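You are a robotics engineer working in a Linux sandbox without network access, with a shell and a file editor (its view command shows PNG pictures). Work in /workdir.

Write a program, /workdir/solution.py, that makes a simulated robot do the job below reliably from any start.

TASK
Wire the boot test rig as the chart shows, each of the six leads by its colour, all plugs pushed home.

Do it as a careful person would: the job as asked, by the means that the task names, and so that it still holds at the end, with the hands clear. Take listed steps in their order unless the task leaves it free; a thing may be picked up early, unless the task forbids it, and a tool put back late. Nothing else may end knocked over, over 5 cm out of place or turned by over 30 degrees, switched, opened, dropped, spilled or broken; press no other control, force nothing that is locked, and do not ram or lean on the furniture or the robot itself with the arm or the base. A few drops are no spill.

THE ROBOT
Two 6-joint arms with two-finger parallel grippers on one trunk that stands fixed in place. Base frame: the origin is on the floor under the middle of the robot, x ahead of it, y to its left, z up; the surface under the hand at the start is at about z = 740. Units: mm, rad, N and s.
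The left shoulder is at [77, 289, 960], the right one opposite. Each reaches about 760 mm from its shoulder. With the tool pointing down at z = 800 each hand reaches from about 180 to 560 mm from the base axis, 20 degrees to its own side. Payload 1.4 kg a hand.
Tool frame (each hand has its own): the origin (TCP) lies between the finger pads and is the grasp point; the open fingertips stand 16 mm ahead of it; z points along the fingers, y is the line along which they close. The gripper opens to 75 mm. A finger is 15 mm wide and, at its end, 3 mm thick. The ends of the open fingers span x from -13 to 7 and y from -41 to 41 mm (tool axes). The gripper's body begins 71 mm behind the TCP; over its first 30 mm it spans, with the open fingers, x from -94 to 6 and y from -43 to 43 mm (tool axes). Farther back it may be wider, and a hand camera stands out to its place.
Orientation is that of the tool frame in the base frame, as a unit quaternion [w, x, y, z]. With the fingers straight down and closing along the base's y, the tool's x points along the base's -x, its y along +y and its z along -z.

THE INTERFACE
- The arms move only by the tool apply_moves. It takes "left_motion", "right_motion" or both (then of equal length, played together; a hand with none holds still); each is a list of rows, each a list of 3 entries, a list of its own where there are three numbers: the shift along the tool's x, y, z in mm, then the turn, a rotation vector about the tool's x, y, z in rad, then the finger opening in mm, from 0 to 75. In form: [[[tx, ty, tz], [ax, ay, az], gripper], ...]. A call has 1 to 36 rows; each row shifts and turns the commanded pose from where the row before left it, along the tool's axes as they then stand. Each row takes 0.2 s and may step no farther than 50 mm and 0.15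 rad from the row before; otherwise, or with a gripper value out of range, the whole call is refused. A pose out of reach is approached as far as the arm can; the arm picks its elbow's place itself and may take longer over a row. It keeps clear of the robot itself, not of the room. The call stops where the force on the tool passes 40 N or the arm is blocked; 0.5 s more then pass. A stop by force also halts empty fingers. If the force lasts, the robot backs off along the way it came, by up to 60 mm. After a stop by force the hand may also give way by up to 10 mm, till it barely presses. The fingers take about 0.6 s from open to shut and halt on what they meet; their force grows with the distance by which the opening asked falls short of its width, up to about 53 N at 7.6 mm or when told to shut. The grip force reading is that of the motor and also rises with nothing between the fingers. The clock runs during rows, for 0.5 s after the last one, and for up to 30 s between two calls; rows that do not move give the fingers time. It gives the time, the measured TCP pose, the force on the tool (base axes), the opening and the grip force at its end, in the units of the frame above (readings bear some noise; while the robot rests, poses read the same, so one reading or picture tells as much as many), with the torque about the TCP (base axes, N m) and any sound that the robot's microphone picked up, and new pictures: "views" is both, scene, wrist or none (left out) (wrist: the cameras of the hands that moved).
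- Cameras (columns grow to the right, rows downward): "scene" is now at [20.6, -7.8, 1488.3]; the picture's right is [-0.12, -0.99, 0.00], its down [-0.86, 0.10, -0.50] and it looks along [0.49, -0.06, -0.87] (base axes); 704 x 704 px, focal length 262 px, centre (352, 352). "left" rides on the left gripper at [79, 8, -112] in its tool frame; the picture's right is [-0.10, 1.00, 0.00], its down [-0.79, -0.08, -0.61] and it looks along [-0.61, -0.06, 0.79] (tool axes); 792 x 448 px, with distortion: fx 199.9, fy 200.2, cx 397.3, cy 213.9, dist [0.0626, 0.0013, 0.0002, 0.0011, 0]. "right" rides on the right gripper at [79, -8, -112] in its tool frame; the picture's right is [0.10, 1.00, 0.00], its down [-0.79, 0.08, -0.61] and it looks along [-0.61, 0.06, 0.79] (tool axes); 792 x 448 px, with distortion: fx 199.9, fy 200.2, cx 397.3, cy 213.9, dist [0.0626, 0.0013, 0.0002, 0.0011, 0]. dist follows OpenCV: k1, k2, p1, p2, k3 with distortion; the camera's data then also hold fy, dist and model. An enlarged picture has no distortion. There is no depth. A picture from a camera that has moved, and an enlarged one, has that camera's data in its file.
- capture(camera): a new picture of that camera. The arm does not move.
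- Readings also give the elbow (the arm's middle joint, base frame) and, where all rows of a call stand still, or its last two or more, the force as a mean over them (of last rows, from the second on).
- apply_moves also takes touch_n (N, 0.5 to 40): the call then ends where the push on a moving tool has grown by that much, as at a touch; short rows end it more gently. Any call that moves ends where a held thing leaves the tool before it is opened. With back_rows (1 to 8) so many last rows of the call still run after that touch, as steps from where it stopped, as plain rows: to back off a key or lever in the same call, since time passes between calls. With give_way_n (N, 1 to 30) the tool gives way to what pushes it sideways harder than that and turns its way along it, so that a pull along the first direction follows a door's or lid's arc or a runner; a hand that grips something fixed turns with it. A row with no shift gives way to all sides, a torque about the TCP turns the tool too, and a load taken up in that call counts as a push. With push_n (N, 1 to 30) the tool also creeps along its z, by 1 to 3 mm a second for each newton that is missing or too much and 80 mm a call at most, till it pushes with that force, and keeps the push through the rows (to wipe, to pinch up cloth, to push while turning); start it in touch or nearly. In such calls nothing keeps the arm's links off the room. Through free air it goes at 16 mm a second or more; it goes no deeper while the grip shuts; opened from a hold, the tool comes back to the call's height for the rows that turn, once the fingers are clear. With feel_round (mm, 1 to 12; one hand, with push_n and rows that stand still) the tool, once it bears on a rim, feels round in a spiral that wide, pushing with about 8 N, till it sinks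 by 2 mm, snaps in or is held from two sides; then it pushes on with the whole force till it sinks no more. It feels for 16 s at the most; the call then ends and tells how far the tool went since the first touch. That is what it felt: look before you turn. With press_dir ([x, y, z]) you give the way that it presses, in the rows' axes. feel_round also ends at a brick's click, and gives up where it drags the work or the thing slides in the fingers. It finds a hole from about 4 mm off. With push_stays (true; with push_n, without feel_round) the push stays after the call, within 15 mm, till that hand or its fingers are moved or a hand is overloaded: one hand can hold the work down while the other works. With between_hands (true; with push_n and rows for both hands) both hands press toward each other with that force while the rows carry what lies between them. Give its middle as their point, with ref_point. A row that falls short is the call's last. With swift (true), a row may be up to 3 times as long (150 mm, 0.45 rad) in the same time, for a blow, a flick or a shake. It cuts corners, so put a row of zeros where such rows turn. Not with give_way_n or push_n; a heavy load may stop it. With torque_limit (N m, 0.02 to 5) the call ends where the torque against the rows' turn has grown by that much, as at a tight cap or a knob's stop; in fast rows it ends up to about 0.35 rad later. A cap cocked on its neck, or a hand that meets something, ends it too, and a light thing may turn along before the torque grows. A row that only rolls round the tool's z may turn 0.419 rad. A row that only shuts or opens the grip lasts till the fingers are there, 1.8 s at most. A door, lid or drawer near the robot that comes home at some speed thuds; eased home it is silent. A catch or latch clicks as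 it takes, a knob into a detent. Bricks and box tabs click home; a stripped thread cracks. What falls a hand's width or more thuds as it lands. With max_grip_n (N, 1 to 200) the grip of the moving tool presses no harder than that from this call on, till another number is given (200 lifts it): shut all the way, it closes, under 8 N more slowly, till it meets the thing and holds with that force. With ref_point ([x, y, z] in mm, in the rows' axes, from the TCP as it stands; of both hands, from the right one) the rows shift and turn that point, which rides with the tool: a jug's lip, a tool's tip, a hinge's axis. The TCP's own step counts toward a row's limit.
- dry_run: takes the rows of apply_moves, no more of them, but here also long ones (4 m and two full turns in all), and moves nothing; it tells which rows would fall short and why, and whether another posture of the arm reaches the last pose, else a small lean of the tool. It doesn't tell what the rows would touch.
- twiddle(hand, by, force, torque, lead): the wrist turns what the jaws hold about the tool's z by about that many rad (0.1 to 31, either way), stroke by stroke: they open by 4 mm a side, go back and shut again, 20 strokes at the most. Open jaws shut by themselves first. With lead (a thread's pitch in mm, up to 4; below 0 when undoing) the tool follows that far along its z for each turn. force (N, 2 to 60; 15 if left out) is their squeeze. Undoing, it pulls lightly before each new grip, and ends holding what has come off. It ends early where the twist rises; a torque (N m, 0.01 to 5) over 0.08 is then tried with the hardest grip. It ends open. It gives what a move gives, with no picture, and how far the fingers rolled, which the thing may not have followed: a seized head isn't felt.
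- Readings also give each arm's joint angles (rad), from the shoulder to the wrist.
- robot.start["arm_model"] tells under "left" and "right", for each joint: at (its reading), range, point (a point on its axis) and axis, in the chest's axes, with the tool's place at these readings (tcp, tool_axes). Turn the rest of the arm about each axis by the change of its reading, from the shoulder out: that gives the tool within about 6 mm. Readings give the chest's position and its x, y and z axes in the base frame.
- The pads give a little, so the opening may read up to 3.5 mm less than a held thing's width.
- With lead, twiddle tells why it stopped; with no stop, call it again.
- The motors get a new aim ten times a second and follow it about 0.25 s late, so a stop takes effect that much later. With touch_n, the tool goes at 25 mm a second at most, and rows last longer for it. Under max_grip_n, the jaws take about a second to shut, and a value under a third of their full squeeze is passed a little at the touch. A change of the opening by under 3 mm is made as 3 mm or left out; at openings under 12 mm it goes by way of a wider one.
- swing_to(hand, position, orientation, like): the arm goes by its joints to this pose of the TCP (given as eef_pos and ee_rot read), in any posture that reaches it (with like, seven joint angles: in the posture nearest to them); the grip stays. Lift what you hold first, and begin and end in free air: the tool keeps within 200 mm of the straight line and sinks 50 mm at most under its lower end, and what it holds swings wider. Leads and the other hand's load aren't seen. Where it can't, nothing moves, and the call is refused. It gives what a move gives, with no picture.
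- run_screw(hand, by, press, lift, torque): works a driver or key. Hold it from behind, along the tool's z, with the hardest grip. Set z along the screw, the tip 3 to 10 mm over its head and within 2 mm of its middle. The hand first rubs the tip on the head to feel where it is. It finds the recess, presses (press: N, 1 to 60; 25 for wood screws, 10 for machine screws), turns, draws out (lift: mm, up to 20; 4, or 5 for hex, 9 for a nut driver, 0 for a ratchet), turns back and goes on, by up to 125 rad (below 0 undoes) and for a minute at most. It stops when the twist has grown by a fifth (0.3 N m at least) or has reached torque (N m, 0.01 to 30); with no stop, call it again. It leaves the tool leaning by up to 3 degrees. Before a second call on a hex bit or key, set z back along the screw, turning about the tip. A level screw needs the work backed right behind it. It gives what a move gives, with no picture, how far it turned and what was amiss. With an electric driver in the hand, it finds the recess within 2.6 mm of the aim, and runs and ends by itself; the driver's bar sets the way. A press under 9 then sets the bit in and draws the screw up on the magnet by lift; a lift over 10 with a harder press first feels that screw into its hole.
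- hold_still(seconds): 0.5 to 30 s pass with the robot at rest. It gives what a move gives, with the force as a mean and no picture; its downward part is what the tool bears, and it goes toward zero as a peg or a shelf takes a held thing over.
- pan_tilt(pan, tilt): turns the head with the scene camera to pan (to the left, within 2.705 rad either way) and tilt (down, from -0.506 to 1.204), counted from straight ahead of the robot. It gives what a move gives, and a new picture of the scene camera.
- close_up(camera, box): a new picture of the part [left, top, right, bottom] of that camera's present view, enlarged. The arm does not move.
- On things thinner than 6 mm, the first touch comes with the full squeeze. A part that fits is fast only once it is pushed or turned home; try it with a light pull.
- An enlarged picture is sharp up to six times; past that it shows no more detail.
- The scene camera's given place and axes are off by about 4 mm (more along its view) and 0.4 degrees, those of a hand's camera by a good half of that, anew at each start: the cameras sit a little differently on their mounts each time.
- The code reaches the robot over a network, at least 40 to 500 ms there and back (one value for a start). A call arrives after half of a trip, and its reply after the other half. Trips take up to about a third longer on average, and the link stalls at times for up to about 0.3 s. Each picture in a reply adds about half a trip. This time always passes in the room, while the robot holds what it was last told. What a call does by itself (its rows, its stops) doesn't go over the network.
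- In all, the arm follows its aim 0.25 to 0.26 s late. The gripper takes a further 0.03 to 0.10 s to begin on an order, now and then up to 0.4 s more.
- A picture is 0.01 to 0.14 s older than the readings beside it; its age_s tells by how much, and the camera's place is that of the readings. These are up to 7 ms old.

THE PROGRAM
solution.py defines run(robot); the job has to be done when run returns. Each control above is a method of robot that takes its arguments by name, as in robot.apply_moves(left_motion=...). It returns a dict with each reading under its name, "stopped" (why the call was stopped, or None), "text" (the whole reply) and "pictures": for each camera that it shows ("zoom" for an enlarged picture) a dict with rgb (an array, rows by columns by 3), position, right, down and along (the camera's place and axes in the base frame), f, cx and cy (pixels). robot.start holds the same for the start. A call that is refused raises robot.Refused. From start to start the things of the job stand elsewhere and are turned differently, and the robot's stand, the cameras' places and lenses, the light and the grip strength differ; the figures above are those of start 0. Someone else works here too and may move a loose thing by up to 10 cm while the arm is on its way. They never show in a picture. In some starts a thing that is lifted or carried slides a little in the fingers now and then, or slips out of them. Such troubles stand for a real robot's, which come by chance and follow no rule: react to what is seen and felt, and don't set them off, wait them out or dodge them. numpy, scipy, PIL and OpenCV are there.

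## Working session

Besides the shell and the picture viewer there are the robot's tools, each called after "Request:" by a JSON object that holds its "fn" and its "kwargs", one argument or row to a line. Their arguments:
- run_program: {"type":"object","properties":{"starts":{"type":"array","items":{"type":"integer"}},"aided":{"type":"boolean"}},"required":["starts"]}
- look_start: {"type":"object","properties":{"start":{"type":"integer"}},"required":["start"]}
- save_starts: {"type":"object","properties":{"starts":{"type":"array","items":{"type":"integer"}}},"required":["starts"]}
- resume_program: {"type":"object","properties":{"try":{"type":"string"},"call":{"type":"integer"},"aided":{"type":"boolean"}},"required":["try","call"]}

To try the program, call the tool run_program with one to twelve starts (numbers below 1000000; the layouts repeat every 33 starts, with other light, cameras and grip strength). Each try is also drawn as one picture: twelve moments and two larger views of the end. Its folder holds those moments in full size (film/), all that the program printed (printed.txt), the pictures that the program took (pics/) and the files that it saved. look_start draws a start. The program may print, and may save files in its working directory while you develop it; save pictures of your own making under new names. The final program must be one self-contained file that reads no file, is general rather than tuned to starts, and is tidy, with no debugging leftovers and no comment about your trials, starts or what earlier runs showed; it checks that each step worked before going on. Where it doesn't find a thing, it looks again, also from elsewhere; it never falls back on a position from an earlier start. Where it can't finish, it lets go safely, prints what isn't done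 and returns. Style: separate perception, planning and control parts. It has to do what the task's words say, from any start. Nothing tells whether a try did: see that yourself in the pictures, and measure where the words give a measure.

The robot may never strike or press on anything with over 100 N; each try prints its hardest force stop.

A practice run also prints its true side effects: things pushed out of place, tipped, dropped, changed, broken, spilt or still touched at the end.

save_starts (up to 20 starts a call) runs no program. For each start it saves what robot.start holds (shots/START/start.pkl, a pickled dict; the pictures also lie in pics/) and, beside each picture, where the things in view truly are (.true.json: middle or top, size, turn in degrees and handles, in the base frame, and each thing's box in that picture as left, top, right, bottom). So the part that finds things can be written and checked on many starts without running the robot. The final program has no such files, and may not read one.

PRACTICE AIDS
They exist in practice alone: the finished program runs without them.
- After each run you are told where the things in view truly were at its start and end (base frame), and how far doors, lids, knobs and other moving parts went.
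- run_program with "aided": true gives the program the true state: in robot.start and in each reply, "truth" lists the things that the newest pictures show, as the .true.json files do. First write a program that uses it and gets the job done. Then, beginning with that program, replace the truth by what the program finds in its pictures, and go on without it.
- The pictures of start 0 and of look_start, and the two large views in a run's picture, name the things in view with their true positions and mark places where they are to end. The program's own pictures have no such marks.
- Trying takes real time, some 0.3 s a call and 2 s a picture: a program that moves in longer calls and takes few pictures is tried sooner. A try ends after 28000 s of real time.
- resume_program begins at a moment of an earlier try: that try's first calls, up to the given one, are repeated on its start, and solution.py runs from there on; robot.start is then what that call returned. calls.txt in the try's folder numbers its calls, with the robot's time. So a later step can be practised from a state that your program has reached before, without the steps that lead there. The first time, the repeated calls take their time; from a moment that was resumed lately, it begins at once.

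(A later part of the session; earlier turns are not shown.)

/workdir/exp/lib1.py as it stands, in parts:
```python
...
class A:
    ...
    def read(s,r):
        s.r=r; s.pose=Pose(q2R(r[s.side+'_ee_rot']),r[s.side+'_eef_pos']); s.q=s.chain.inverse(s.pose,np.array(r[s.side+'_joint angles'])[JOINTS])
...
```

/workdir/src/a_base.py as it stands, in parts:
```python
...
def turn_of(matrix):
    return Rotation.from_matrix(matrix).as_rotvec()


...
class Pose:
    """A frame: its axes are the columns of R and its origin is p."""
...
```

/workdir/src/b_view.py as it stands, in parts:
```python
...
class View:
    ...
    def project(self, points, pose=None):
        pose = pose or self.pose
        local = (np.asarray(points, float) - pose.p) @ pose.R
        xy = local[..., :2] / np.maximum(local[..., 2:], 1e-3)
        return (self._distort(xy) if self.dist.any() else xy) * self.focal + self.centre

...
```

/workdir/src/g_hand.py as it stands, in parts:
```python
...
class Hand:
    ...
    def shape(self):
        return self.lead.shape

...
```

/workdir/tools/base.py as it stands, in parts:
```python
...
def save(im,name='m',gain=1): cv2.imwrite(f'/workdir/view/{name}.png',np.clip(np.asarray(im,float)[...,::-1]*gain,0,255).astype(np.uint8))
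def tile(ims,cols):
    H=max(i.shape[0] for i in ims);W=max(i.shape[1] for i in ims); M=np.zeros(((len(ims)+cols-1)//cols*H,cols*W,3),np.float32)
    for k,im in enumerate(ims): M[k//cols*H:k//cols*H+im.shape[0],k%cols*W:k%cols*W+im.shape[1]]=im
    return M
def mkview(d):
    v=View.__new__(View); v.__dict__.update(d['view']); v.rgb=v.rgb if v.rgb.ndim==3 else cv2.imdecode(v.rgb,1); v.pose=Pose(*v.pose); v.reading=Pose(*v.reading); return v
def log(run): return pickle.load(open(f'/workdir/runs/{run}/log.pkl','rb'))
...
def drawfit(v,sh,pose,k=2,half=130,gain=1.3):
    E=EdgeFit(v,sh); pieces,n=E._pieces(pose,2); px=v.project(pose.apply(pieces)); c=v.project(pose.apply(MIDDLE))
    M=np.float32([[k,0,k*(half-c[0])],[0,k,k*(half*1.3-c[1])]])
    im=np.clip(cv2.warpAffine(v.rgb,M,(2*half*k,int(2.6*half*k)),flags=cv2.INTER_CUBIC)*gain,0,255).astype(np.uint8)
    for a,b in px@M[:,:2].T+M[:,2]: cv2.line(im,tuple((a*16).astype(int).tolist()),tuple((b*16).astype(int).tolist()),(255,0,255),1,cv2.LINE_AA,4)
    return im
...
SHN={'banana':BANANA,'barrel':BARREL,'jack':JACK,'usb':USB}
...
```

```bash
cd /workdir && grep -B8 -A6 "FAILED Halted" runs/018_start14/trace.txt | cut -c1-220; grep -B8 -A3 "FAILED Halted" runs/018_start21/trace.txt | cut -c1-220; cat tools/base.py
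```

```text
    fit#79 banana m=0.90 p=[ 0.11 93.02 33.88] d=[ 3.11  0.02 -0.12] [11.71 -0.29  0.02]
survey#80 red(-83,204,-4;1.02) red(-152,369,44;1.01) bla(-123,205,104;0.51) whi(-78,-133,-40;1.07) blu(-64,-230,-36;0.99) blu(-28,-181,-36;0.95) gre(-35,-376,28;1.04) gre(-4,-428,28;0.99)
== red at [-83.14 204.33] yaw -4 sc 1.02 left cost 0.70 tilt 30 back False -> ammeter A
    look#82 t=268.9 ok=True p=[-106.06  204.43  129.81] corr=[ 0.56 -0.45  0.36] [-0.17 -0.09  0.14] w=28.0
    look#83 t=272.4 ok=True p=[-105.07  205.86   48.45] corr=[-0.16 -0.1   0.63] [ 0.04 -0.02 -0.16] w=28.0
    fit#84 banana m=0.94 p=[-86.76 204.08   6.52] d=[-3.59 -0.5   0.45] [ 0.35  0.29 -1.81]
    !! left 277.1 [] stopped in row 2 (left hand): the force on the tool passed its limit at 40 N (the readings are from after the stop); the commanded pose is now the measured one
    !! right 277.1 [] stopped in row 2 (left hand): the force on the tool passed its limit at 40 N (the readings are from after the stop); the commanded pose is now the measured one
  FAILED Halted('stopped in row 2 (left hand): the force on the tool passed its limit at 40 N (the readings are from after the stop); the commanded pose is now the measured one') 
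survey#85 red(-79,204,-4;1.03) red(-152,369,44;1.02) whi(-78,-133,-40;1.07) blu(-64,-230,-36;0.99) blu(-28,-181,-36;0.95) gre(-35,-376,28;1.04) gre(-4,-428,28;0.99)
== blue at [ -63.67 -230.23] yaw -36 sc 0.99 right cost 1.18 tilt 30 back False -> flash USB
    look#87 t=291.8 ok=True p=[ -88.08 -215.51  127.49] corr=[-5.17  3.21  2.63] [-2.04 -2.97 -0.83] w=30.6
    look#88 t=295.4 ok=True p=[ -81.85 -214.1    42.32] corr=[ 2.5   0.2  -3.17] [ 0.17 -0.34  0.41] w=30.6
    fit#89 usb m=0.96 p=[ -61.85 -229.57    3.1 ] d=[ 1.08  1.61 -1.4 ] [ 0.69 -0.16  1.09]
    shut [0.93 1.65 1.03] 14.9 [-2.0, -0.5, 3.7]
    fit#138 banana m=0.94 p=[  0.04 340.25  33.81] d=[ 3.04  0.25 -0.19] [-3.49 -0.43  0.16]
survey#139 red(-138,239,-80;0.60) red(-135,237,168;0.59) bla(-118,226,84;0.58) yel(-151,82,-100;0.56) yel(-124,142,-164;0.54) blu(-139,-265,-32;1.01) blu(-109,-214,-32;1.01) gre(-35,-292,0;1.07) gre(-38,-232,0;1.06)
== green at [ -35.14 -292.01] yaw 0 sc 1.07 right cost 1.73 tilt 30 back False -> speaker IN
    look#141 t=489.4 ok=True p=[ -64.33 -287.35  125.62] corr=[-7.57  3.18 -1.51] [ 0.37 -0.33 -0.11] w=28.0
    look#142 t=493.1 ok=True p=[ -58.87 -293.21   44.66] corr=[0.09 0.77 0.73] [0.03 0.05 0.13] w=28.0
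    fit#143 jack m=0.90 p=[ -37.41 -292.1     4.8 ] d=[-2.27 -0.08 -0.23] [-0.02  0.08  2.46]
    !! right 500.9 [] stopped in row 2 (right hand): the force on the tool passed its limit at 40 N (the readings are from after the stop); the commanded pose is now the measured one
    !! left 500.9 [] stopped in row 2 (right hand): the force on the tool passed its limit at 40 N (the readings are from after the stop); the commanded pose is now the measured one
  FAILED Halted('stopped in row 2 (right hand): the force on the tool passed its limit at 40 N (the readings are from after the stop); the commanded pose is now the measured one') 
survey#144 red(-138,239,-80;0.59) red(-135,237,168;0.59) bla(-125,175,-100;0.54) yel(-151,83,-100;0.55) yel(-124,142,-164;0.54) blu(-139,-265,-32;1.01) blu(-109,-214,-32;1.01) gre(-38,-232,0;1.07) gre(-31,-290,0;1.06)
== blue at [-108.59 -214.19] yaw -32 sc 1.01 right cost 1.77 tilt 30 back False -> fixture DATA
    look#146 t=517.8 ok=True p=[-127.33 -202.36  126.13] corr=[ 1.26 -0.08 -1.25] [-0.16  0.19 -0.25] w=31.1
--
    fit#158 usb m=0.84 p=[   0.1  -119.98   34.16] d=[3.1  0.02 0.16] [-0.85  2.11  0.03]
survey#159 red(-138,239,-80;0.60) red(-135,237,168;0.59) bla(-121,222,88;0.53) yel(-124,142,-164;0.55) yel(-151,83,-100;0.55) blu(-139,-271,-64;0.97) gre(-38,-232,0;1.07) gre(-31,-290,0;1.06)
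== green at [ -37.66 -232.16] yaw 0 sc 1.07 right cost 1.61 tilt 30 back False -> fixture AUDIO
    look#161 t=568.5 ok=True p=[ -64.98 -231.08  128.02] corr=[-3.27  1.83 -0.96] [ 0.35 -0.22 -0.16] w=26.9
    look#162 t=572.2 ok=True p=[ -59.36 -230.97   48.53] corr=[ 0.21 -0.1   0.68] [-0.08 -0.06  0.11] w=26.9
    fit#163 jack m=0.88 p=[ -39.86 -232.06    4.59] d=[-2.21  0.11 -0.43] [-0.11 -0.17  2.39]
    !! right 577.8 [] stopped in row 3 (right hand): the force on the tool passed its limit at 40 N (the readings are from after the stop); the commanded pose is now the measured one
    !! left 577.8 [] stopped in row 3 (right hand): the force on the tool passed its limit at 40 N (the readings are from after the stop); the commanded pose is now the measured one
  FAILED Halted('stopped in row 3 (right hand): the force on the tool passed its limit at 40 N (the readings are from after the stop); the commanded pose is now the measured one') 
survey#164 red(-138,239,-80;0.60) red(-135,237,168;0.59) bla(-121,223,88;0.55) yel(-151,83,-100;0.55) yel(-124,142,-164;0.54) blu(-139,-272,-68;0.96) gre(-35,-231,0;1.08) gre(-31,-290,0;1.06)
== green at [ -30.64 -289.77] yaw 0 sc 1.06 right cost 3.62 tilt 17 back False -> speaker IN
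    look#166 t=594.2 ok=True p=[ -52.65 -290.09  128.38] corr=[-1.69  1.07 -0.21] [ 0.19  0.   -0.14] w=26.0
import pickle,sys,time,json,glob,os
exec(''.join(open(f).read() for f in sorted(glob.glob('/workdir/src/*.py'))))
np.set_printoptions(precision=2,suppress=True,linewidth=200)
def load(p):
    c=json.load(open(p+'.json')); c['rgb']=cv2.imread(p+'.png')[...,::-1].copy(); return c
def save(im,name='m',gain=1): cv2.imwrite(f'/workdir/view/{name}.png',np.clip(np.asarray(im,float)[...,::-1]*gain,0,255).astype(np.uint8))
def tile(ims,cols):
    H=max(i.shape[0] for i in ims);W=max(i.shape[1] for i in ims); M=np.zeros(((len(ims)+cols-1)//cols*H,cols*W,3),np.float32)
    for k,im in enumerate(ims): M[k//cols*H:k//cols*H+im.shape[0],k%cols*W:k%cols*W+im.shape[1]]=im
    return M
def mkview(d):
    v=View.__new__(View); v.__dict__.update(d['view']); v.rgb=v.rgb if v.rgb.ndim==3 else cv2.imdecode(v.rgb,1); v.pose=Pose(*v.pose); v.reading=Pose(*v.reading); return v
def log(run): return pickle.load(open(f'/workdir/runs/{run}/log.pkl','rb'))
def truth(s):
    seen={}
    for c in('scene','left','right'):
        for t in json.load(open(f'/workdir/shots/{s}/pics/000_{c}.true.json'))['things']:
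            if 'plug' in t['name']: seen[tuple(t['centre'])]=t
    return list(seen.values())
S12=[0, 6, 10, 14, 15, 18, 21, 22, 25, 28, 29, 30]
def drawfit(v,sh,pose,k=2,half=130,gain=1.3):
    E=EdgeFit(v,sh); pieces,n=E._pieces(pose,2); px=v.project(pose.apply(pieces)); c=v.project(pose.apply(MIDDLE))
    M=np.float32([[k,0,k*(half-c[0])],[0,k,k*(half*1.3-c[1])]])
    im=np.clip(cv2.warpAffine(v.rgb,M,(2*half*k,int(2.6*half*k)),flags=cv2.INTER_CUBIC)*gain,0,255).astype(np.uint8)
    for a,b in px@M[:,:2].T+M[:,2]: cv2.line(im,tuple((a*16).astype(int).tolist()),tuple((b*16).astype(int).tolist()),(255,0,255),1,cv2.LINE_AA,4)
    return im
LD={l.name:l for l in LEADS}
class Rb: pass
def mkhands(s,F):
    rb=Rb(); rb.start=pickle.load(open(f'/workdir/shots/{s%33}/start.pkl','rb')); hands=[Hand(rb,x) for x in('left','right')]
    for h in hands:
        a=h.arm; a.q=a.aim=a.path([h.parking],50)[-1] if hasattr(h,'parking') else a.q; a.rig=F
    return hands
def mkmap(L):
    M=RigMap.__new__(RigMap); M.faces=L[0]['faces']; M.rays={}; return M
def shadow(d,v):
    w=Wrist.__new__(Wrist); w.arm=Rb(); w.arm.width=d['width']; w.mount=Pose(*d['mount']); return w._own_shadow(v)
SHN={'banana':BANANA,'barrel':BARREL,'jack':JACK,'usb':USB}
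def topview(vs):
    grid=sheet(Survey.CORNER,-EX,-EY,round(60-TABLE_FRONT),round(TABLE_LEFT-TABLE_RIGHT+20)); rgb=np.zeros(grid.shape,np.float32)
    for v in vs:
        c,i=v.sample(grid); rgb[i]=c[i]
    return rgb
```

```bash
cd /workdir && cat > tools/t50.py <<'E'
exec(open('/workdir/tools/base.py').read())
ims=[]
for a in sys.argv[1:]:
    run,n=a.split(':'); L=log(run); d=L[int(n)]; v=mkview(d)
    im=v.rgb
    if d['tag']=='fit': 
        im=drawfit(v,SHN[d['shape']],Pose(*d['found']),k=1,half=200,gain=1.2)
    ims.append(im)
save(tile(ims,3 if ims[0].shape[1]<600 else 2))
E
python tools/t50.py 018_start14:84 018_start21:143 018_start21:163; cp view/m.png view/a.png; python tools/t50.py 018_start14:83 018_start21:142 018_start21:162;  grep -n "" runs/018_start21/calls.txt | sed -n 195,215p | cut -c1-250
```

```text
195:195 428.0 s apply_moves
196:196 428.3 s close_up
197:197 428.8 s close_up
198:198 434.3 s apply_moves
199:199 438.9 s apply_moves
200:200 439.9 s close_up
201:201 442.9 s apply_moves
202:202 444.5 s apply_moves
203:203 446.9 s apply_moves
204:204 447.6 s close_up
205:205 453.6 s apply_moves
206:206 454.8 s close_up
207:207 457.8 s apply_moves
208:208 460.9 s apply_moves
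209:209 463.3 s apply_moves
210:210 465.1 s apply_moves
211:211 466.0 s close_up
212:212 468.1 s apply_moves
213:213 469.9 s apply_moves
214:214 471.7 s apply_moves
215:215 473.9 s apply_moves
```

View /workdir/view/m.png

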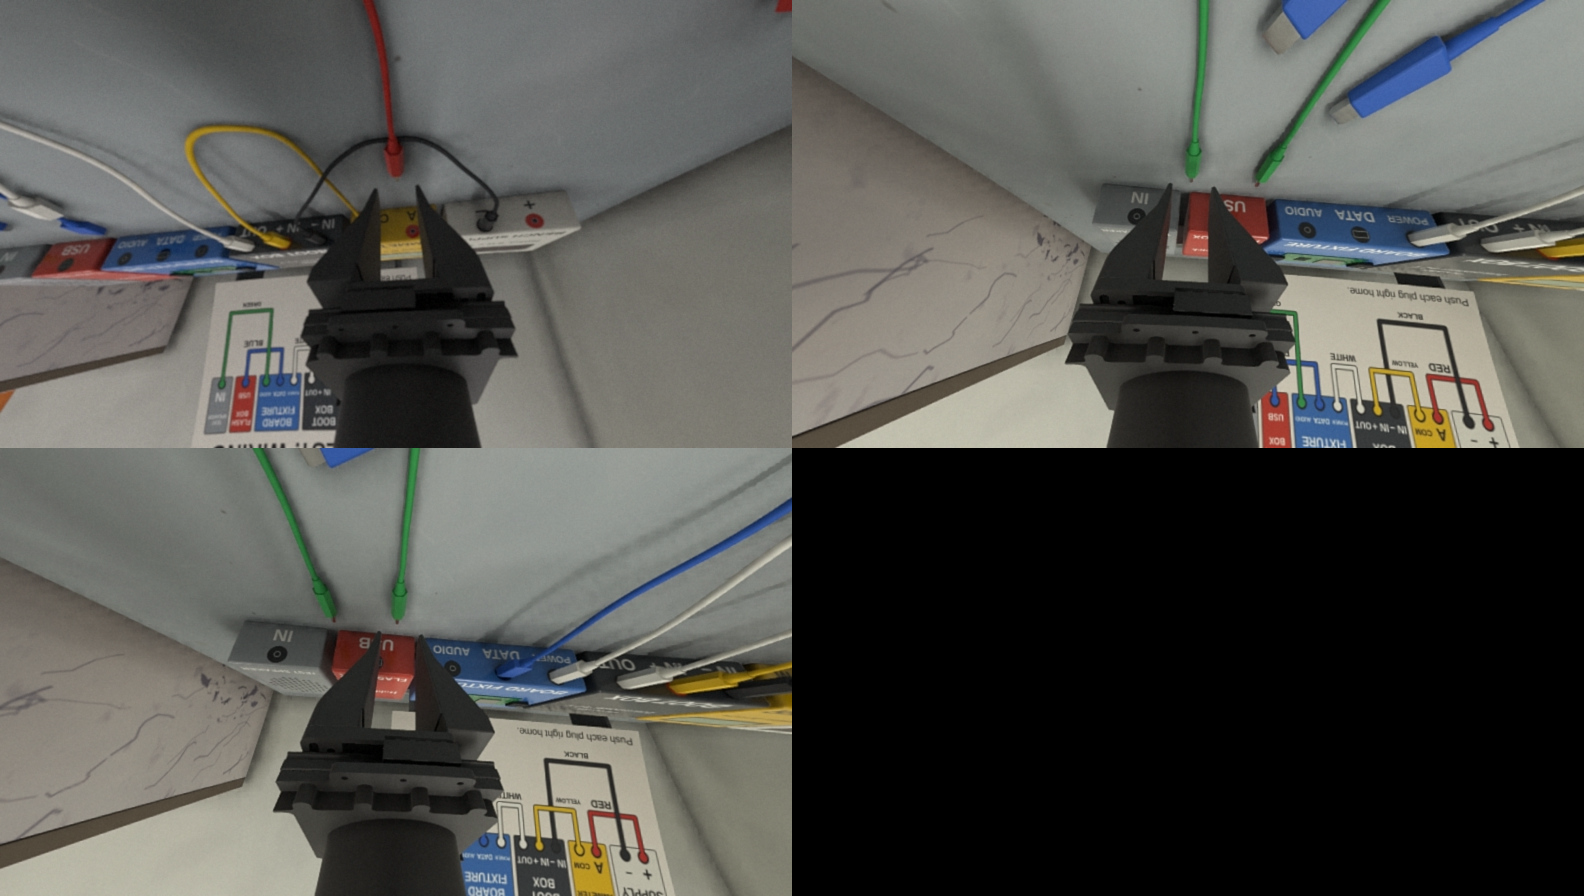

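```bash
cd /workdir && awk '$2>266 && $2<290' runs/018_start14/calls.txt; echo; awk '$2>488 && $2<510' runs/018_start21/calls.txt; echo;  awk '$2>566 && $2<586' runs/018_start21/calls.txt; grep -h "shut" runs/018_start*/trace.txt
```

```text
138 268.9 s apply_moves
139 272.4 s apply_moves
140 273.2 s close_up
141 275.9 s apply_moves
142 277.1 s apply_moves
143 278.5 s apply_moves
144 282.6 s apply_moves
145 283.4 s swing_to
146 285.2 s apply_moves
147 286.0 s swing_to
148 286.1 s close_up
149 286.3 s close_up

222 489.4 s apply_moves
223 493.1 s apply_moves
224 494.2 s close_up
225 497.1 s apply_moves
226 499.7 s apply_moves
227 500.9 s apply_moves
228 502.5 s apply_moves
229 507.1 s apply_moves
230 508.1 s swing_to

258 568.5 s apply_moves
259 572.2 s apply_moves
260 573.4 s close_up
261 576.4 s apply_moves
262 577.8 s apply_moves
263 579.3 s apply_moves
264 583.9 s apply_moves
265 584.9 s swing_to
    shut [-1.52  0.33 -0.22] 13.0 [-2.2, -0.6, 4.2]
    shut [ 0.78  1.08 -0.79] 12.2 [-0.1, 0.3, 5.2]
    shut [-0.76 -1.26 -0.7 ] 13.0 [-1.1, 0.3, 3.9]
    shut [-1.94 -3.08 -1.92] 12.6 [0.5, 0.1, 2.1]
    shut [-1.72  1.48  0.93] 15.1 [-3.7, -0.5, 8.8]
    shut [-2.92  1.04  0.57] 15.1 [-2.0, -2.1, 7.9]
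    shut [-1.81  1.62 -0.01] 10.4 [-0.2, 1.1, 3.6]
    shut [-3.07  1.07 -1.65] 10.4 [-1.4, 0.5, 3.3]
    shut [-1.99 -1.87 -1.45] 13.0 [-0.8, -0.3, 4.4]
    shut [ 0.31 -2.48 -1.26] 11.5 [-0.1, 0.0, 1.8]
    shut [-2.04 -0.5  -1.32] 13.0 [-2.2, 0.4, 1.8]
    shut [-0.98  0.43 -0.38] 11.2 [-0.1, -0.3, 2.7]
    shut [ 0.81 -0.88  3.72] 12.6 [-4.1, 1.5, 6.3]
    shut [ 0.75 -0.62  2.85] 12.6 [-2.0, 1.0, 4.3]
    shut [ 0.01 -1.93  3.31] 12.3 [-1.2, 0.2, 4.7]
    shut [6.44 1.79 3.92] 12.8 [-1.4, -0.5, 5.0]
    shut [-0.24  0.11  2.4 ] 12.3 [-3.0, 1.3, 8.4]
    shut [0.93 1.65 1.03] 14.9 [-2.0, -0.5, 3.7]
    shut [-0.38  1.34 -0.72] 12.6 [-0.5, -0.4, 1.9]
    shut [-1.36 -0.17  0.82] 14.7 [-1.8, 0.0, 4.3]
    shut [-0.25 -2.4   2.59] 12.2 [-1.7, 0.0, 8.1]
    shut [ 1.04 -0.9   2.17] 12.2 [-0.7, -0.3, 4.6]
    shut [ 0.79 -1.14  1.43] 9.9 [-1.0, -0.6, 4.5]
    shut [-0.3  -1.34 -3.76] 9.9 [0.6, 0.7, 2.3]
    shut [-0.01 -0.35 -0.16] 10.2 [-1.4, 0.0, 3.4]
    shut [-1.11  0.36  1.27] 12.3 [-2.3, 1.0, 3.4]
    shut [-0.12  1.58  0.34] 12.3 [0.4, 0.5, 4.1]
    shut [ 0.28  0.44 -0.81] 12.0 [-0.6, -0.9, 1.0]
    shut [ 3.03 -1.55  0.91] 12.6 [-0.8, -0.6, 5.5]
    shut [-0.24 -0.31  0.03] 12.0 [-0.3, -1.3, 5.2]
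    shut [ 1.43 -0.98  1.3 ] 12.6 [-1.5, 0.8, 6.6]
    shut [ 0.55 -1.08 -0.19] 11.2 [0.6, -0.4, 4.0]
    shut [-0.18  1.63 -0.3 ] 12.3 [-1.3, 0.6, 4.3]
    shut [-0.97 -0.27 -0.71] 12.3 [-1.8, 0.5, 2.7]
    shut [-0.64  0.77  1.12] 15.1 [-1.3, 0.9, 5.3]
    shut [ 2.41 -0.26 -0.  ] 10.1 [-0.3, 0.8, 3.1]
    shut [ 0.9   0.46 -0.43] 9.8 [-0.6, 0.0, 2.8]
    shut [-4.24 -2.05  2.52] 15.4 [-1.9, -0.2, 5.2]
    shut [ 0.17 -0.    0.33] 15.1 [-1.5, -0.8, 3.7]
    shut [-0.58 -0.32 -0.62] 12.5 [-1.1, -0.9, 3.1]
    shut [13.34 15.01 15.16] 0.0 [-0.8, -0.3, 4.7]
    shut [-3.37  0.69  2.54] 12.3 [-3.2, -0.1, 7.7]
    shut [-1.12 -0.79  1.68] 12.5 [-2.2, 0.3, 2.9]
    shut [-0.35 -1.82  2.72] 12.3 [-0.5, 1.4, 4.5]
    shut [ 3.46 -2.43  2.18] 12.5 [-0.8, 0.4, 2.1]
    shut [-0.02  0.62  3.47] 12.3 [-0.1, -0.1, 7.1]
    shut [-1.44 -2.09  1.87] 12.2 [-2.8, 0.1, 6.5]
    shut [-2.84  0.61  0.69] 14.7 [-2.2, 0.0, 6.5]
    shut [ 1.79  1.37 -0.09] 10.2 [-0.6, 0.6, 1.6]
    shut [ 4.05  0.9  -0.95] 10.1 [-0.1, 0.3, 1.3]
    shut [-1.49 -0.79  2.54] 14.7 [-1.5, -1.1, 5.1]
    shut [ 3.75 -6.03 11.65] 0.0 [-1.2, 0.6, 6.6]
    shut [  7.28 -14.54  24.25] 0.0 [-4.9, 0.4, 14.4]
    shut [  5.48 -14.51  22.35] 0.0 [-6.6, 0.2, 13.5]
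    shut [ 7.11 -4.92  6.41] 0.0 [-1.5, -0.3, 3.8]
    shut [-1.18 -1.4   1.21] 12.6 [-3.6, 2.1, 5.1]
    shut [ 0.83 -3.82  1.78] 11.2 [-2.4, 0.8, 7.8]
    shut [ 0.35  1.43 -0.9 ] 1.4 [-2.0, -1.4, 4.4]
    shut [ 1.07  1.06 -0.04] 12.3 [0.2, 0.1, 1.6]
```

```bash
cd /workdir && grep -n -B9 -A2 "FAILED Failed(\"the fingers don't" runs/018_start29/trace.txt | cut -c1-250; grep -B6 -A16 "== press_again" runs/018_start14/trace.txt | cut -c1-200
```

```text
31-    !! right 62.7 ['heard: snap'] None
32-    push 21 tip=[ 14.06 -67.59  34.68] rot=[ 0.72 -0.33 -0.05] f=[-21.4, -1.0, -1.1]
33-    look#22 t=68.3 ok=True p=[-31.2  -67.37  66.44] corr=[1.54 1.16 1.27] [ 0.09 -0.25 -0.21] w=28.3
34-    fit#23 barrel m=0.78 p=[ -0.06 -68.05  34.12] d=[ 2.94 -0.05  0.12] [0.25 0.07 0.36]
35-survey#24 red(-154,263,-28;1.03) red(-124,316,-28;1.00) bla(-62,217,-4;1.00) bla(-75,161,-8;0.99) yel(-74,80,-28;1.03) yel(-103,28,-28;1.02) whi(-40,-92,-12;1.04) blu(-114,-201,0;1.01) blu(-110,-127,0;0.91) gre(-58,-334,16;1.05) gre(-42,-392,16;1.
36-== white at [-39.78 -91.85] yaw -12 sc 1.04 right cost 0.35 tilt 30 back False -> boot OUT
37-    look#26 t=80.7 ok=True p=[-60.02 -82.98  46.97] corr=[ 1.47  2.61 -0.54] [ 0.06  0.13 -0.1 ] w=28.3
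38-    fit#27 barrel m=0.83 p=[-44.87 -90.48   6.95] d=[-5.26  0.28  0.89] [-15.16  -0.09  -0.15]
39-    shut [13.34 15.01 15.16] 0.0 [-0.8, -0.3, 4.7]
40:  FAILED Failed("the fingers don't hold the plug alone") 
41-survey#28 red(-154,263,-28;1.03) red(-124,316,-28;1.00) bla(-62,217,-4;1.01) bla(-75,161,-8;0.99) yel(-74,80,-28;1.03) yel(-103,28,-28;1.02) whi(-33,-99,-16;1.07) blu(-114,-201,0;1.00) blu(-108,-126,0;1.00) gre(-58,-334,16;1.05) gre(-42,-392,16;1.
42-== black at [-62.45 216.77] yaw -4 sc 1.01 left cost 1.40 tilt 30 back False -> supply -
--
299-    look#211 t=647.4 ok=True p=[-64.76 110.11  47.34] corr=[ 0.87  0.63 -0.74] [-0.23  0.03  0.1 ] w=28.2
300-    shut [ 3.75 -6.03 11.65] 0.0 [-1.2, 0.6, 6.6]
301-  FAILED Failed('nothing is between the fingers') 
302-survey#212 red(-143,247,-88;0.59) red(-135,238,168;0.58) bla(-116,230,88;0.66) yel(-28,116,12;1.03) whi(-22,-93,-24;1.06) gre(-122,-218,72;0.62)
303-== yellow at [-28.5 115.6] yaw 12 sc 1.03 left cost 0.30 tilt 30 back False -> ammeter COM
304-    look#214 t=668.4 ok=True p=[-50.67 111.31 133.16] corr=[-1.05  0.02  0.59] [ 0.2  -0.03 -0.05] w=28.0
305-    look#215 t=671.5 ok=True p=[-50.94 110.68  47.92] corr=[ 0.88 -0.14 -0.36] [0.02 0.11 0.06] w=28.0
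306-    fit#216 banana m=0.92 p=[-31.93 115.47   6.67] d=[-3.38  0.59  0.61] [-8.38 -0.35  1.25]
307-    shut [  7.28 -14.54  24.25] 0.0 [-4.9, 0.4, 14.4]
308:  FAILED Failed("the fingers don't hold the plug alone") 
309-survey#217 red(-140,243,-84;0.59) red(-135,238,168;0.58) bla(-116,230,88;0.66) yel(-29,116,12;1.03) whi(-22,-93,-24;1.06) gre(-118,-215,68;0.61)
310-== yellow at [-28.65 115.54] yaw 12 sc 1.03 left cost 2.94 tilt 30 back False -> ammeter COM
311-    look#219 t=693.3 ok=True p=[-53.96 110.33  46.17] corr=[0.4  0.53 0.07] [ 0.05 -0.05  0.04] w=28.0
312-    fit#220 banana m=0.92 p=[-31.99 115.37   6.65] d=[-3.3   0.53  0.59] [-8.4  -0.34  1.29]
313-    shut [  5.48 -14.51  22.35] 0.0 [-6.6, 0.2, 13.5]
314:  FAILED Failed("the fingers don't hold the plug alone") 
315-survey#221 red(-140,242,-84;0.59) red(-136,238,168;0.58) bla(-116,230,88;0.67) yel(-29,116,12;1.03) whi(-22,-93,-24;1.06) gre(-122,-218,72;0.61)
316-== yellow at [-28.84 115.51] yaw 12 sc 1.03 left cost 5.05 tilt 40 back False -> ammeter COM
317-    look#223 t=714.1 ok=True p=[-52.56 111.37 129.27] corr=[-1.43 -0.32  0.28] [-0.06 -0.09 -0.09] w=28.0
318-    look#224 t=718.1 ok=True p=[-53.25 111.31  45.09] corr=[ 1.31 -1.22 -0.54] [ 0.21  0.13 -0.17] w=28.0
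319-    fit#225 banana m=0.99 p=[-31.87 115.44   6.79] d=[-2.98  0.56  0.73] [-8.41 -0.28  1.29]
320-    shut [ 7.11 -4.92  6.41] 0.0 [-1.5, -0.3, 3.8]
321:  FAILED Failed("the fingers don't hold the plug alone") 
322-survey#226 red(-128,236,172;0.59) red(-138,241,-80;0.59) red(-146,300,96;0.56) yel(-20,88,0;1.02) whi(-22,-93,-24;1.06) whi(-64,-70,40;0.55) gre(-122,-218,72;0.62)
323-== white at [-64.14 -69.8 ] yaw 40 sc 0.55 right cost 8.44 tilt 30 back False -> boot OUT
    push 33 tip=[  13.47 -173.79   34.66] rot=[ 0.38 -0.37 -0.3 ] f=[-4.0, -1.9, -2.5]
    look#179 t=577.3 ok=True p=[ -29.58 -177.7    70.47] corr=[0.38 0.51 1.42] [ 0.19 -0.17 -0.06] w=25.9
    fit#180 jack m=0.91 p=[  -2.16 -171.97   34.26] d=[0.84 0.03 0.26] [ 0.34  0.01 -0.2 ]
    look#181 t=589.8 ok=True p=[ -47.42 -170.25  132.01] corr=[2.85 1.8  1.78] [-0.39  0.   -0.07] w=25.9
    look#182 t=593.2 ok=True p=[ -20.02 -173.53   74.85] corr=[ 0.87 -0.36 -1.33] [ 0.14 -0.03 -0.02] w=25.9
    fit#183 jack m=0.94 p=[  -2.19 -171.98   34.2 ] d=[0.81 0.02 0.2 ] [ 0.2   0.19 -0.23]
== press_again (array([   0., -172.,   34.]), False)
    shut [-0.3  -1.34 -3.76] 9.9 [0.6, 0.7, 2.3]
    look#184 t=602.9 ok=True p=[ -23.7  -173.1    40.21] corr=[ 0.77  0.13 -1.12] [-0.06  0.08  0.06] w=9.9
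    fit#185 jack m=0.97 p=[  -2.31 -171.93   34.14] d=[-0.88  0.07  1.05] [ 0.49 -0.09  0.31]
    push 5 tip=[  13.35 -171.47   34.  ] rot=[0.   0.13 0.06] f=[-10.4, -1.9, 0.0]
    push 11 tip=[  15.04 -171.29   34.25] rot=[ 0.06 -0.07 -0.17] f=[-17.1, -2.1, 1.2]
    !! right 608.8 ['heard: snap'] None
    push 16 tip=[  18.55 -171.73   34.89] rot=[ 0.23 -0.61 -0.38] f=[-17.8, -0.8, 0.0]
    push 21 tip=[  19.76 -171.57   35.45] rot=[ 0.37 -0.82 -0.47] f=[-20.2, -0.4, -2.2]
    look#186 t=624.9 ok=True p=[ -22.22 -172.06   77.35] corr=[-0.62 -0.08  0.99] [-0.04 -0.15  0.04] w=25.9
    fit#187 jack m=0.94 p=[  -0.2  -172.01   34.16] d=[ 2.8  -0.01  0.16] [ 0.25  0.01 -0.02]
survey#188 red(-134,239,168;0.57) whi(-32,-68,0;0.52) gre(-52,-304,-32;1.06)
== green at [ -51.76 -304.32] yaw -32 sc 1.06 right cost -0.95 tilt 30 back False -> speaker IN
    look#190 t=635.2 ok=True p=[ -69.67 -291.7   132.81] corr=[-0.77  2.01  4.  ] [ 0.59 -0.2  -0.1 ] w=25.9
    look#191 t=638.9 ok=True p=[ -69.49 -291.49   42.58] corr=[ 2.39  0.86 -3.11] [-0.01  0.28  0.  ] w=25.9
    fit#192 jack m=0.96 p=[ -53.61 -302.72    5.41] d=[-2.41  0.38  0.39] [8.06 0.06 0.89]
    shut [-0.01 -0.35 -0.16] 10.2 [-1.4, 0.0, 3.4]
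```

```bash
cd /workdir && cat > tools/t51.py <<'E'
exec(open('/workdir/tools/base.py').read())
for run in sys.argv[1:]:
    L=log(run); out=[]
    for n,d in enumerate(L):
        if d['tag']=='fit' and abs(d['expected'][1][0]+3)<1e-6 and d['jaws'] is None:
            eye=d['view']['pose'][1]; p=d['found'][1]
            q=eye+(p-eye)*(34-eye[2])/(p[2]-eye[2])
            out.append((round(d['expected'][1][1]),n,q[0],p[0],np.degrees(turn_of(d['found'][0]))[1]))
    print(run)
    for y in sorted({o[0] for o in out},reverse=True):
        print('  ',y,'  '.join(f'#{o[1]} {o[2]:.2f} ({o[3]:.2f},{o[4]:.1f})' for o in out if o[0]==y))
E
python tools/t51.py 018_start0 018_start14 018_start21 018_start29
```

```text
018_start0
   340 #162 -0.01 (0.56,-0.3)  #229 -0.15 (0.24,-0.5)
   290 #227 -0.02 (0.84,-0.5)  #231 0.07 (1.21,-0.5)
   209 #179 -0.13 (-0.12,-0.2)  #233 -0.12 (0.12,-0.5)
   161 #63 0.06 (-0.20,0.1)  #235 -0.06 (-0.25,-0.0)
   93 #210 0.13 (0.65,-0.2)  #237 -0.21 (0.08,-0.4)
   45 #46 -0.13 (-0.59,-0.2)  #239 -0.11 (-0.54,-0.3)
   -3 #31 -0.02 (-0.19,-0.1)  #242 -0.03 (-0.12,-0.1)
   -68 #17 -0.04 (-0.05,-0.2)  #244 -0.04 (-0.08,-0.3)
   -120 #111 0.04 (-0.26,0.2)  #246 -0.07 (-0.37,-0.0)
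   -172 #145 0.04 (-0.16,-0.1)  #248 -0.03 (-0.22,-0.0)
   -250 #78 -0.08 (-0.82,-0.2)  #250 -0.08 (-0.71,-0.5)
   -340 #128 -0.28 (-0.48,-0.5)  #252 -0.11 (-0.33,-0.3)
018_start14
   340 #150 -0.17 (0.54,-0.9)  #207 -0.28 (0.00,-0.7)
   290 #64 0.04 (0.74,-0.6)  #209 -0.15 (0.60,-0.8)
   209 #165 -0.13 (-0.00,-0.1)  #211 -0.13 (0.34,-0.5)
   161 #32 -0.01 (-0.08,-0.4)  #213 -0.16 (-0.32,-0.4)
   93 #79 -0.09 (0.11,-0.3)  #215 -0.14 (0.15,-0.3)
   45 #17 -0.15 (-0.62,-0.4)  #217 -0.19 (-0.59,-0.4)
   -3 #49 -0.05 (-0.65,-0.0)  #219 0.00 (-0.66,-0.3)
   -68 #116 0.05 (-0.14,-0.0)  #222 0.08 (-0.08,0.0)
   -120 #135 -0.07 (-0.72,-0.4)  #225 -0.04 (-0.55,-0.3)
   -172 #180 -1.88 (-2.16,0.0)  #183 -1.91 (-2.19,0.2)  #187 0.03 (-0.20,0.0)  #227 0.08 (-0.19,-0.1)
   -250 #99 0.19 (-0.32,0.0)  #229 0.05 (-0.50,-0.3)
   -340 #204 -0.25 (-0.60,-0.6)  #231 -0.17 (-0.42,-0.5)
018_start21
   340 #138 -0.26 (0.04,-0.4)  #267 -0.27 (0.26,-0.4)
   290 #72 0.04 (0.68,-0.2)  #269 -0.13 (0.43,-0.3)
   209 #121 -0.07 (0.18,-0.0)  #271 -0.22 (0.23,-0.3)
   161 #104 -0.06 (-0.62,0.3)  #273 -0.19 (-0.51,0.2)
   93 #58 -0.17 (0.13,-0.5)  #275 -0.29 (0.01,-0.4)
   45 #89 -0.04 (-0.21,0.0)  #277 -0.12 (-0.37,-0.3)
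   -3 #26 0.03 (-0.30,-0.2)  #279 -0.12 (-0.54,-0.2)
   -68 #41 0.00 (-0.63,1.2)  #282 0.01 (-0.63,0.9)
   -120 #158 0.35 (0.10,2.1)  #285 -0.20 (-0.60,-0.6)
   -172 #197 0.22 (0.13,-0.1)  #287 0.09 (-0.29,-0.1)
   -250 #265 0.14 (-0.39,-0.1)  #289 0.12 (-0.33,-0.1)
   -340 #180 -0.05 (-0.14,-0.3)  #291 -0.14 (-0.50,-0.4)
018_start29
   340 #122 -0.25 (0.37,0.0)  #272 0.01 (0.15,-0.2)
   290 #44 -0.11 (0.51,-0.2)  #274 -0.07 (0.21,-0.4)
   209 #137 -0.07 (0.19,0.0)  #276 -0.12 (0.32,-0.3)
   161 #249 -0.16 (0.08,-0.3)  #278 -0.22 (0.08,-0.3)
   93 #59 -0.07 (0.25,-0.2)  #280 -0.28 (0.17,-0.4)
   45 #74 0.10 (0.16,-0.1)  #282 -0.21 (0.14,-0.4)
   -3 #269 0.07 (-0.20,0.1)  #284 0.02 (0.11,0.1)
   -68 #23 0.14 (-0.06,0.1)  #286 -0.88 (-0.84,-2.1)
   -120 #201 0.46 (-0.09,2.1)  #288 0.35 (0.36,1.8)
   -172 #171 -0.07 (-0.39,-0.4)  #290 -0.01 (-0.29,-0.4)
   -250 #154 0.26 (-0.36,1.9)  #292 -0.14 (-0.67,-0.2)
   -340 #186 -0.26 (-0.53,-0.6)  #294 -0.11 (-0.45,-0.4)
```

```bash
cd /workdir && cat > tools/t52.py <<'E'
exec(open('/workdir/tools/base.py').read())
ims=[]
for a in sys.argv[1:]:
    run,n=a.split(':'); L=log(run); d=L[int(n)]; v=mkview(d)
    c=v.project(d['found'][1]); k=3; M=np.float32([[k,0,k*(70-c[0])],[0,k,k*(90-c[1])]])
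    ims.append(np.clip(cv2.warpAffine(v.rgb,M,(420,420),flags=cv2.INTER_CUBIC)*1.2,0,255))
save(tile(ims,4))
E
python tools/t52.py 018_start29:23 018_start29:286 018_start29:288 018_start29:284 018_start14:180 018_start14:227 018_start14:222 018_start21:282; cp view/m.png view/a.png;  python tools/t50.py 018_start29:26 018_start29:215 018_start29:285 018_start29:268
```

```text
(no output)
```

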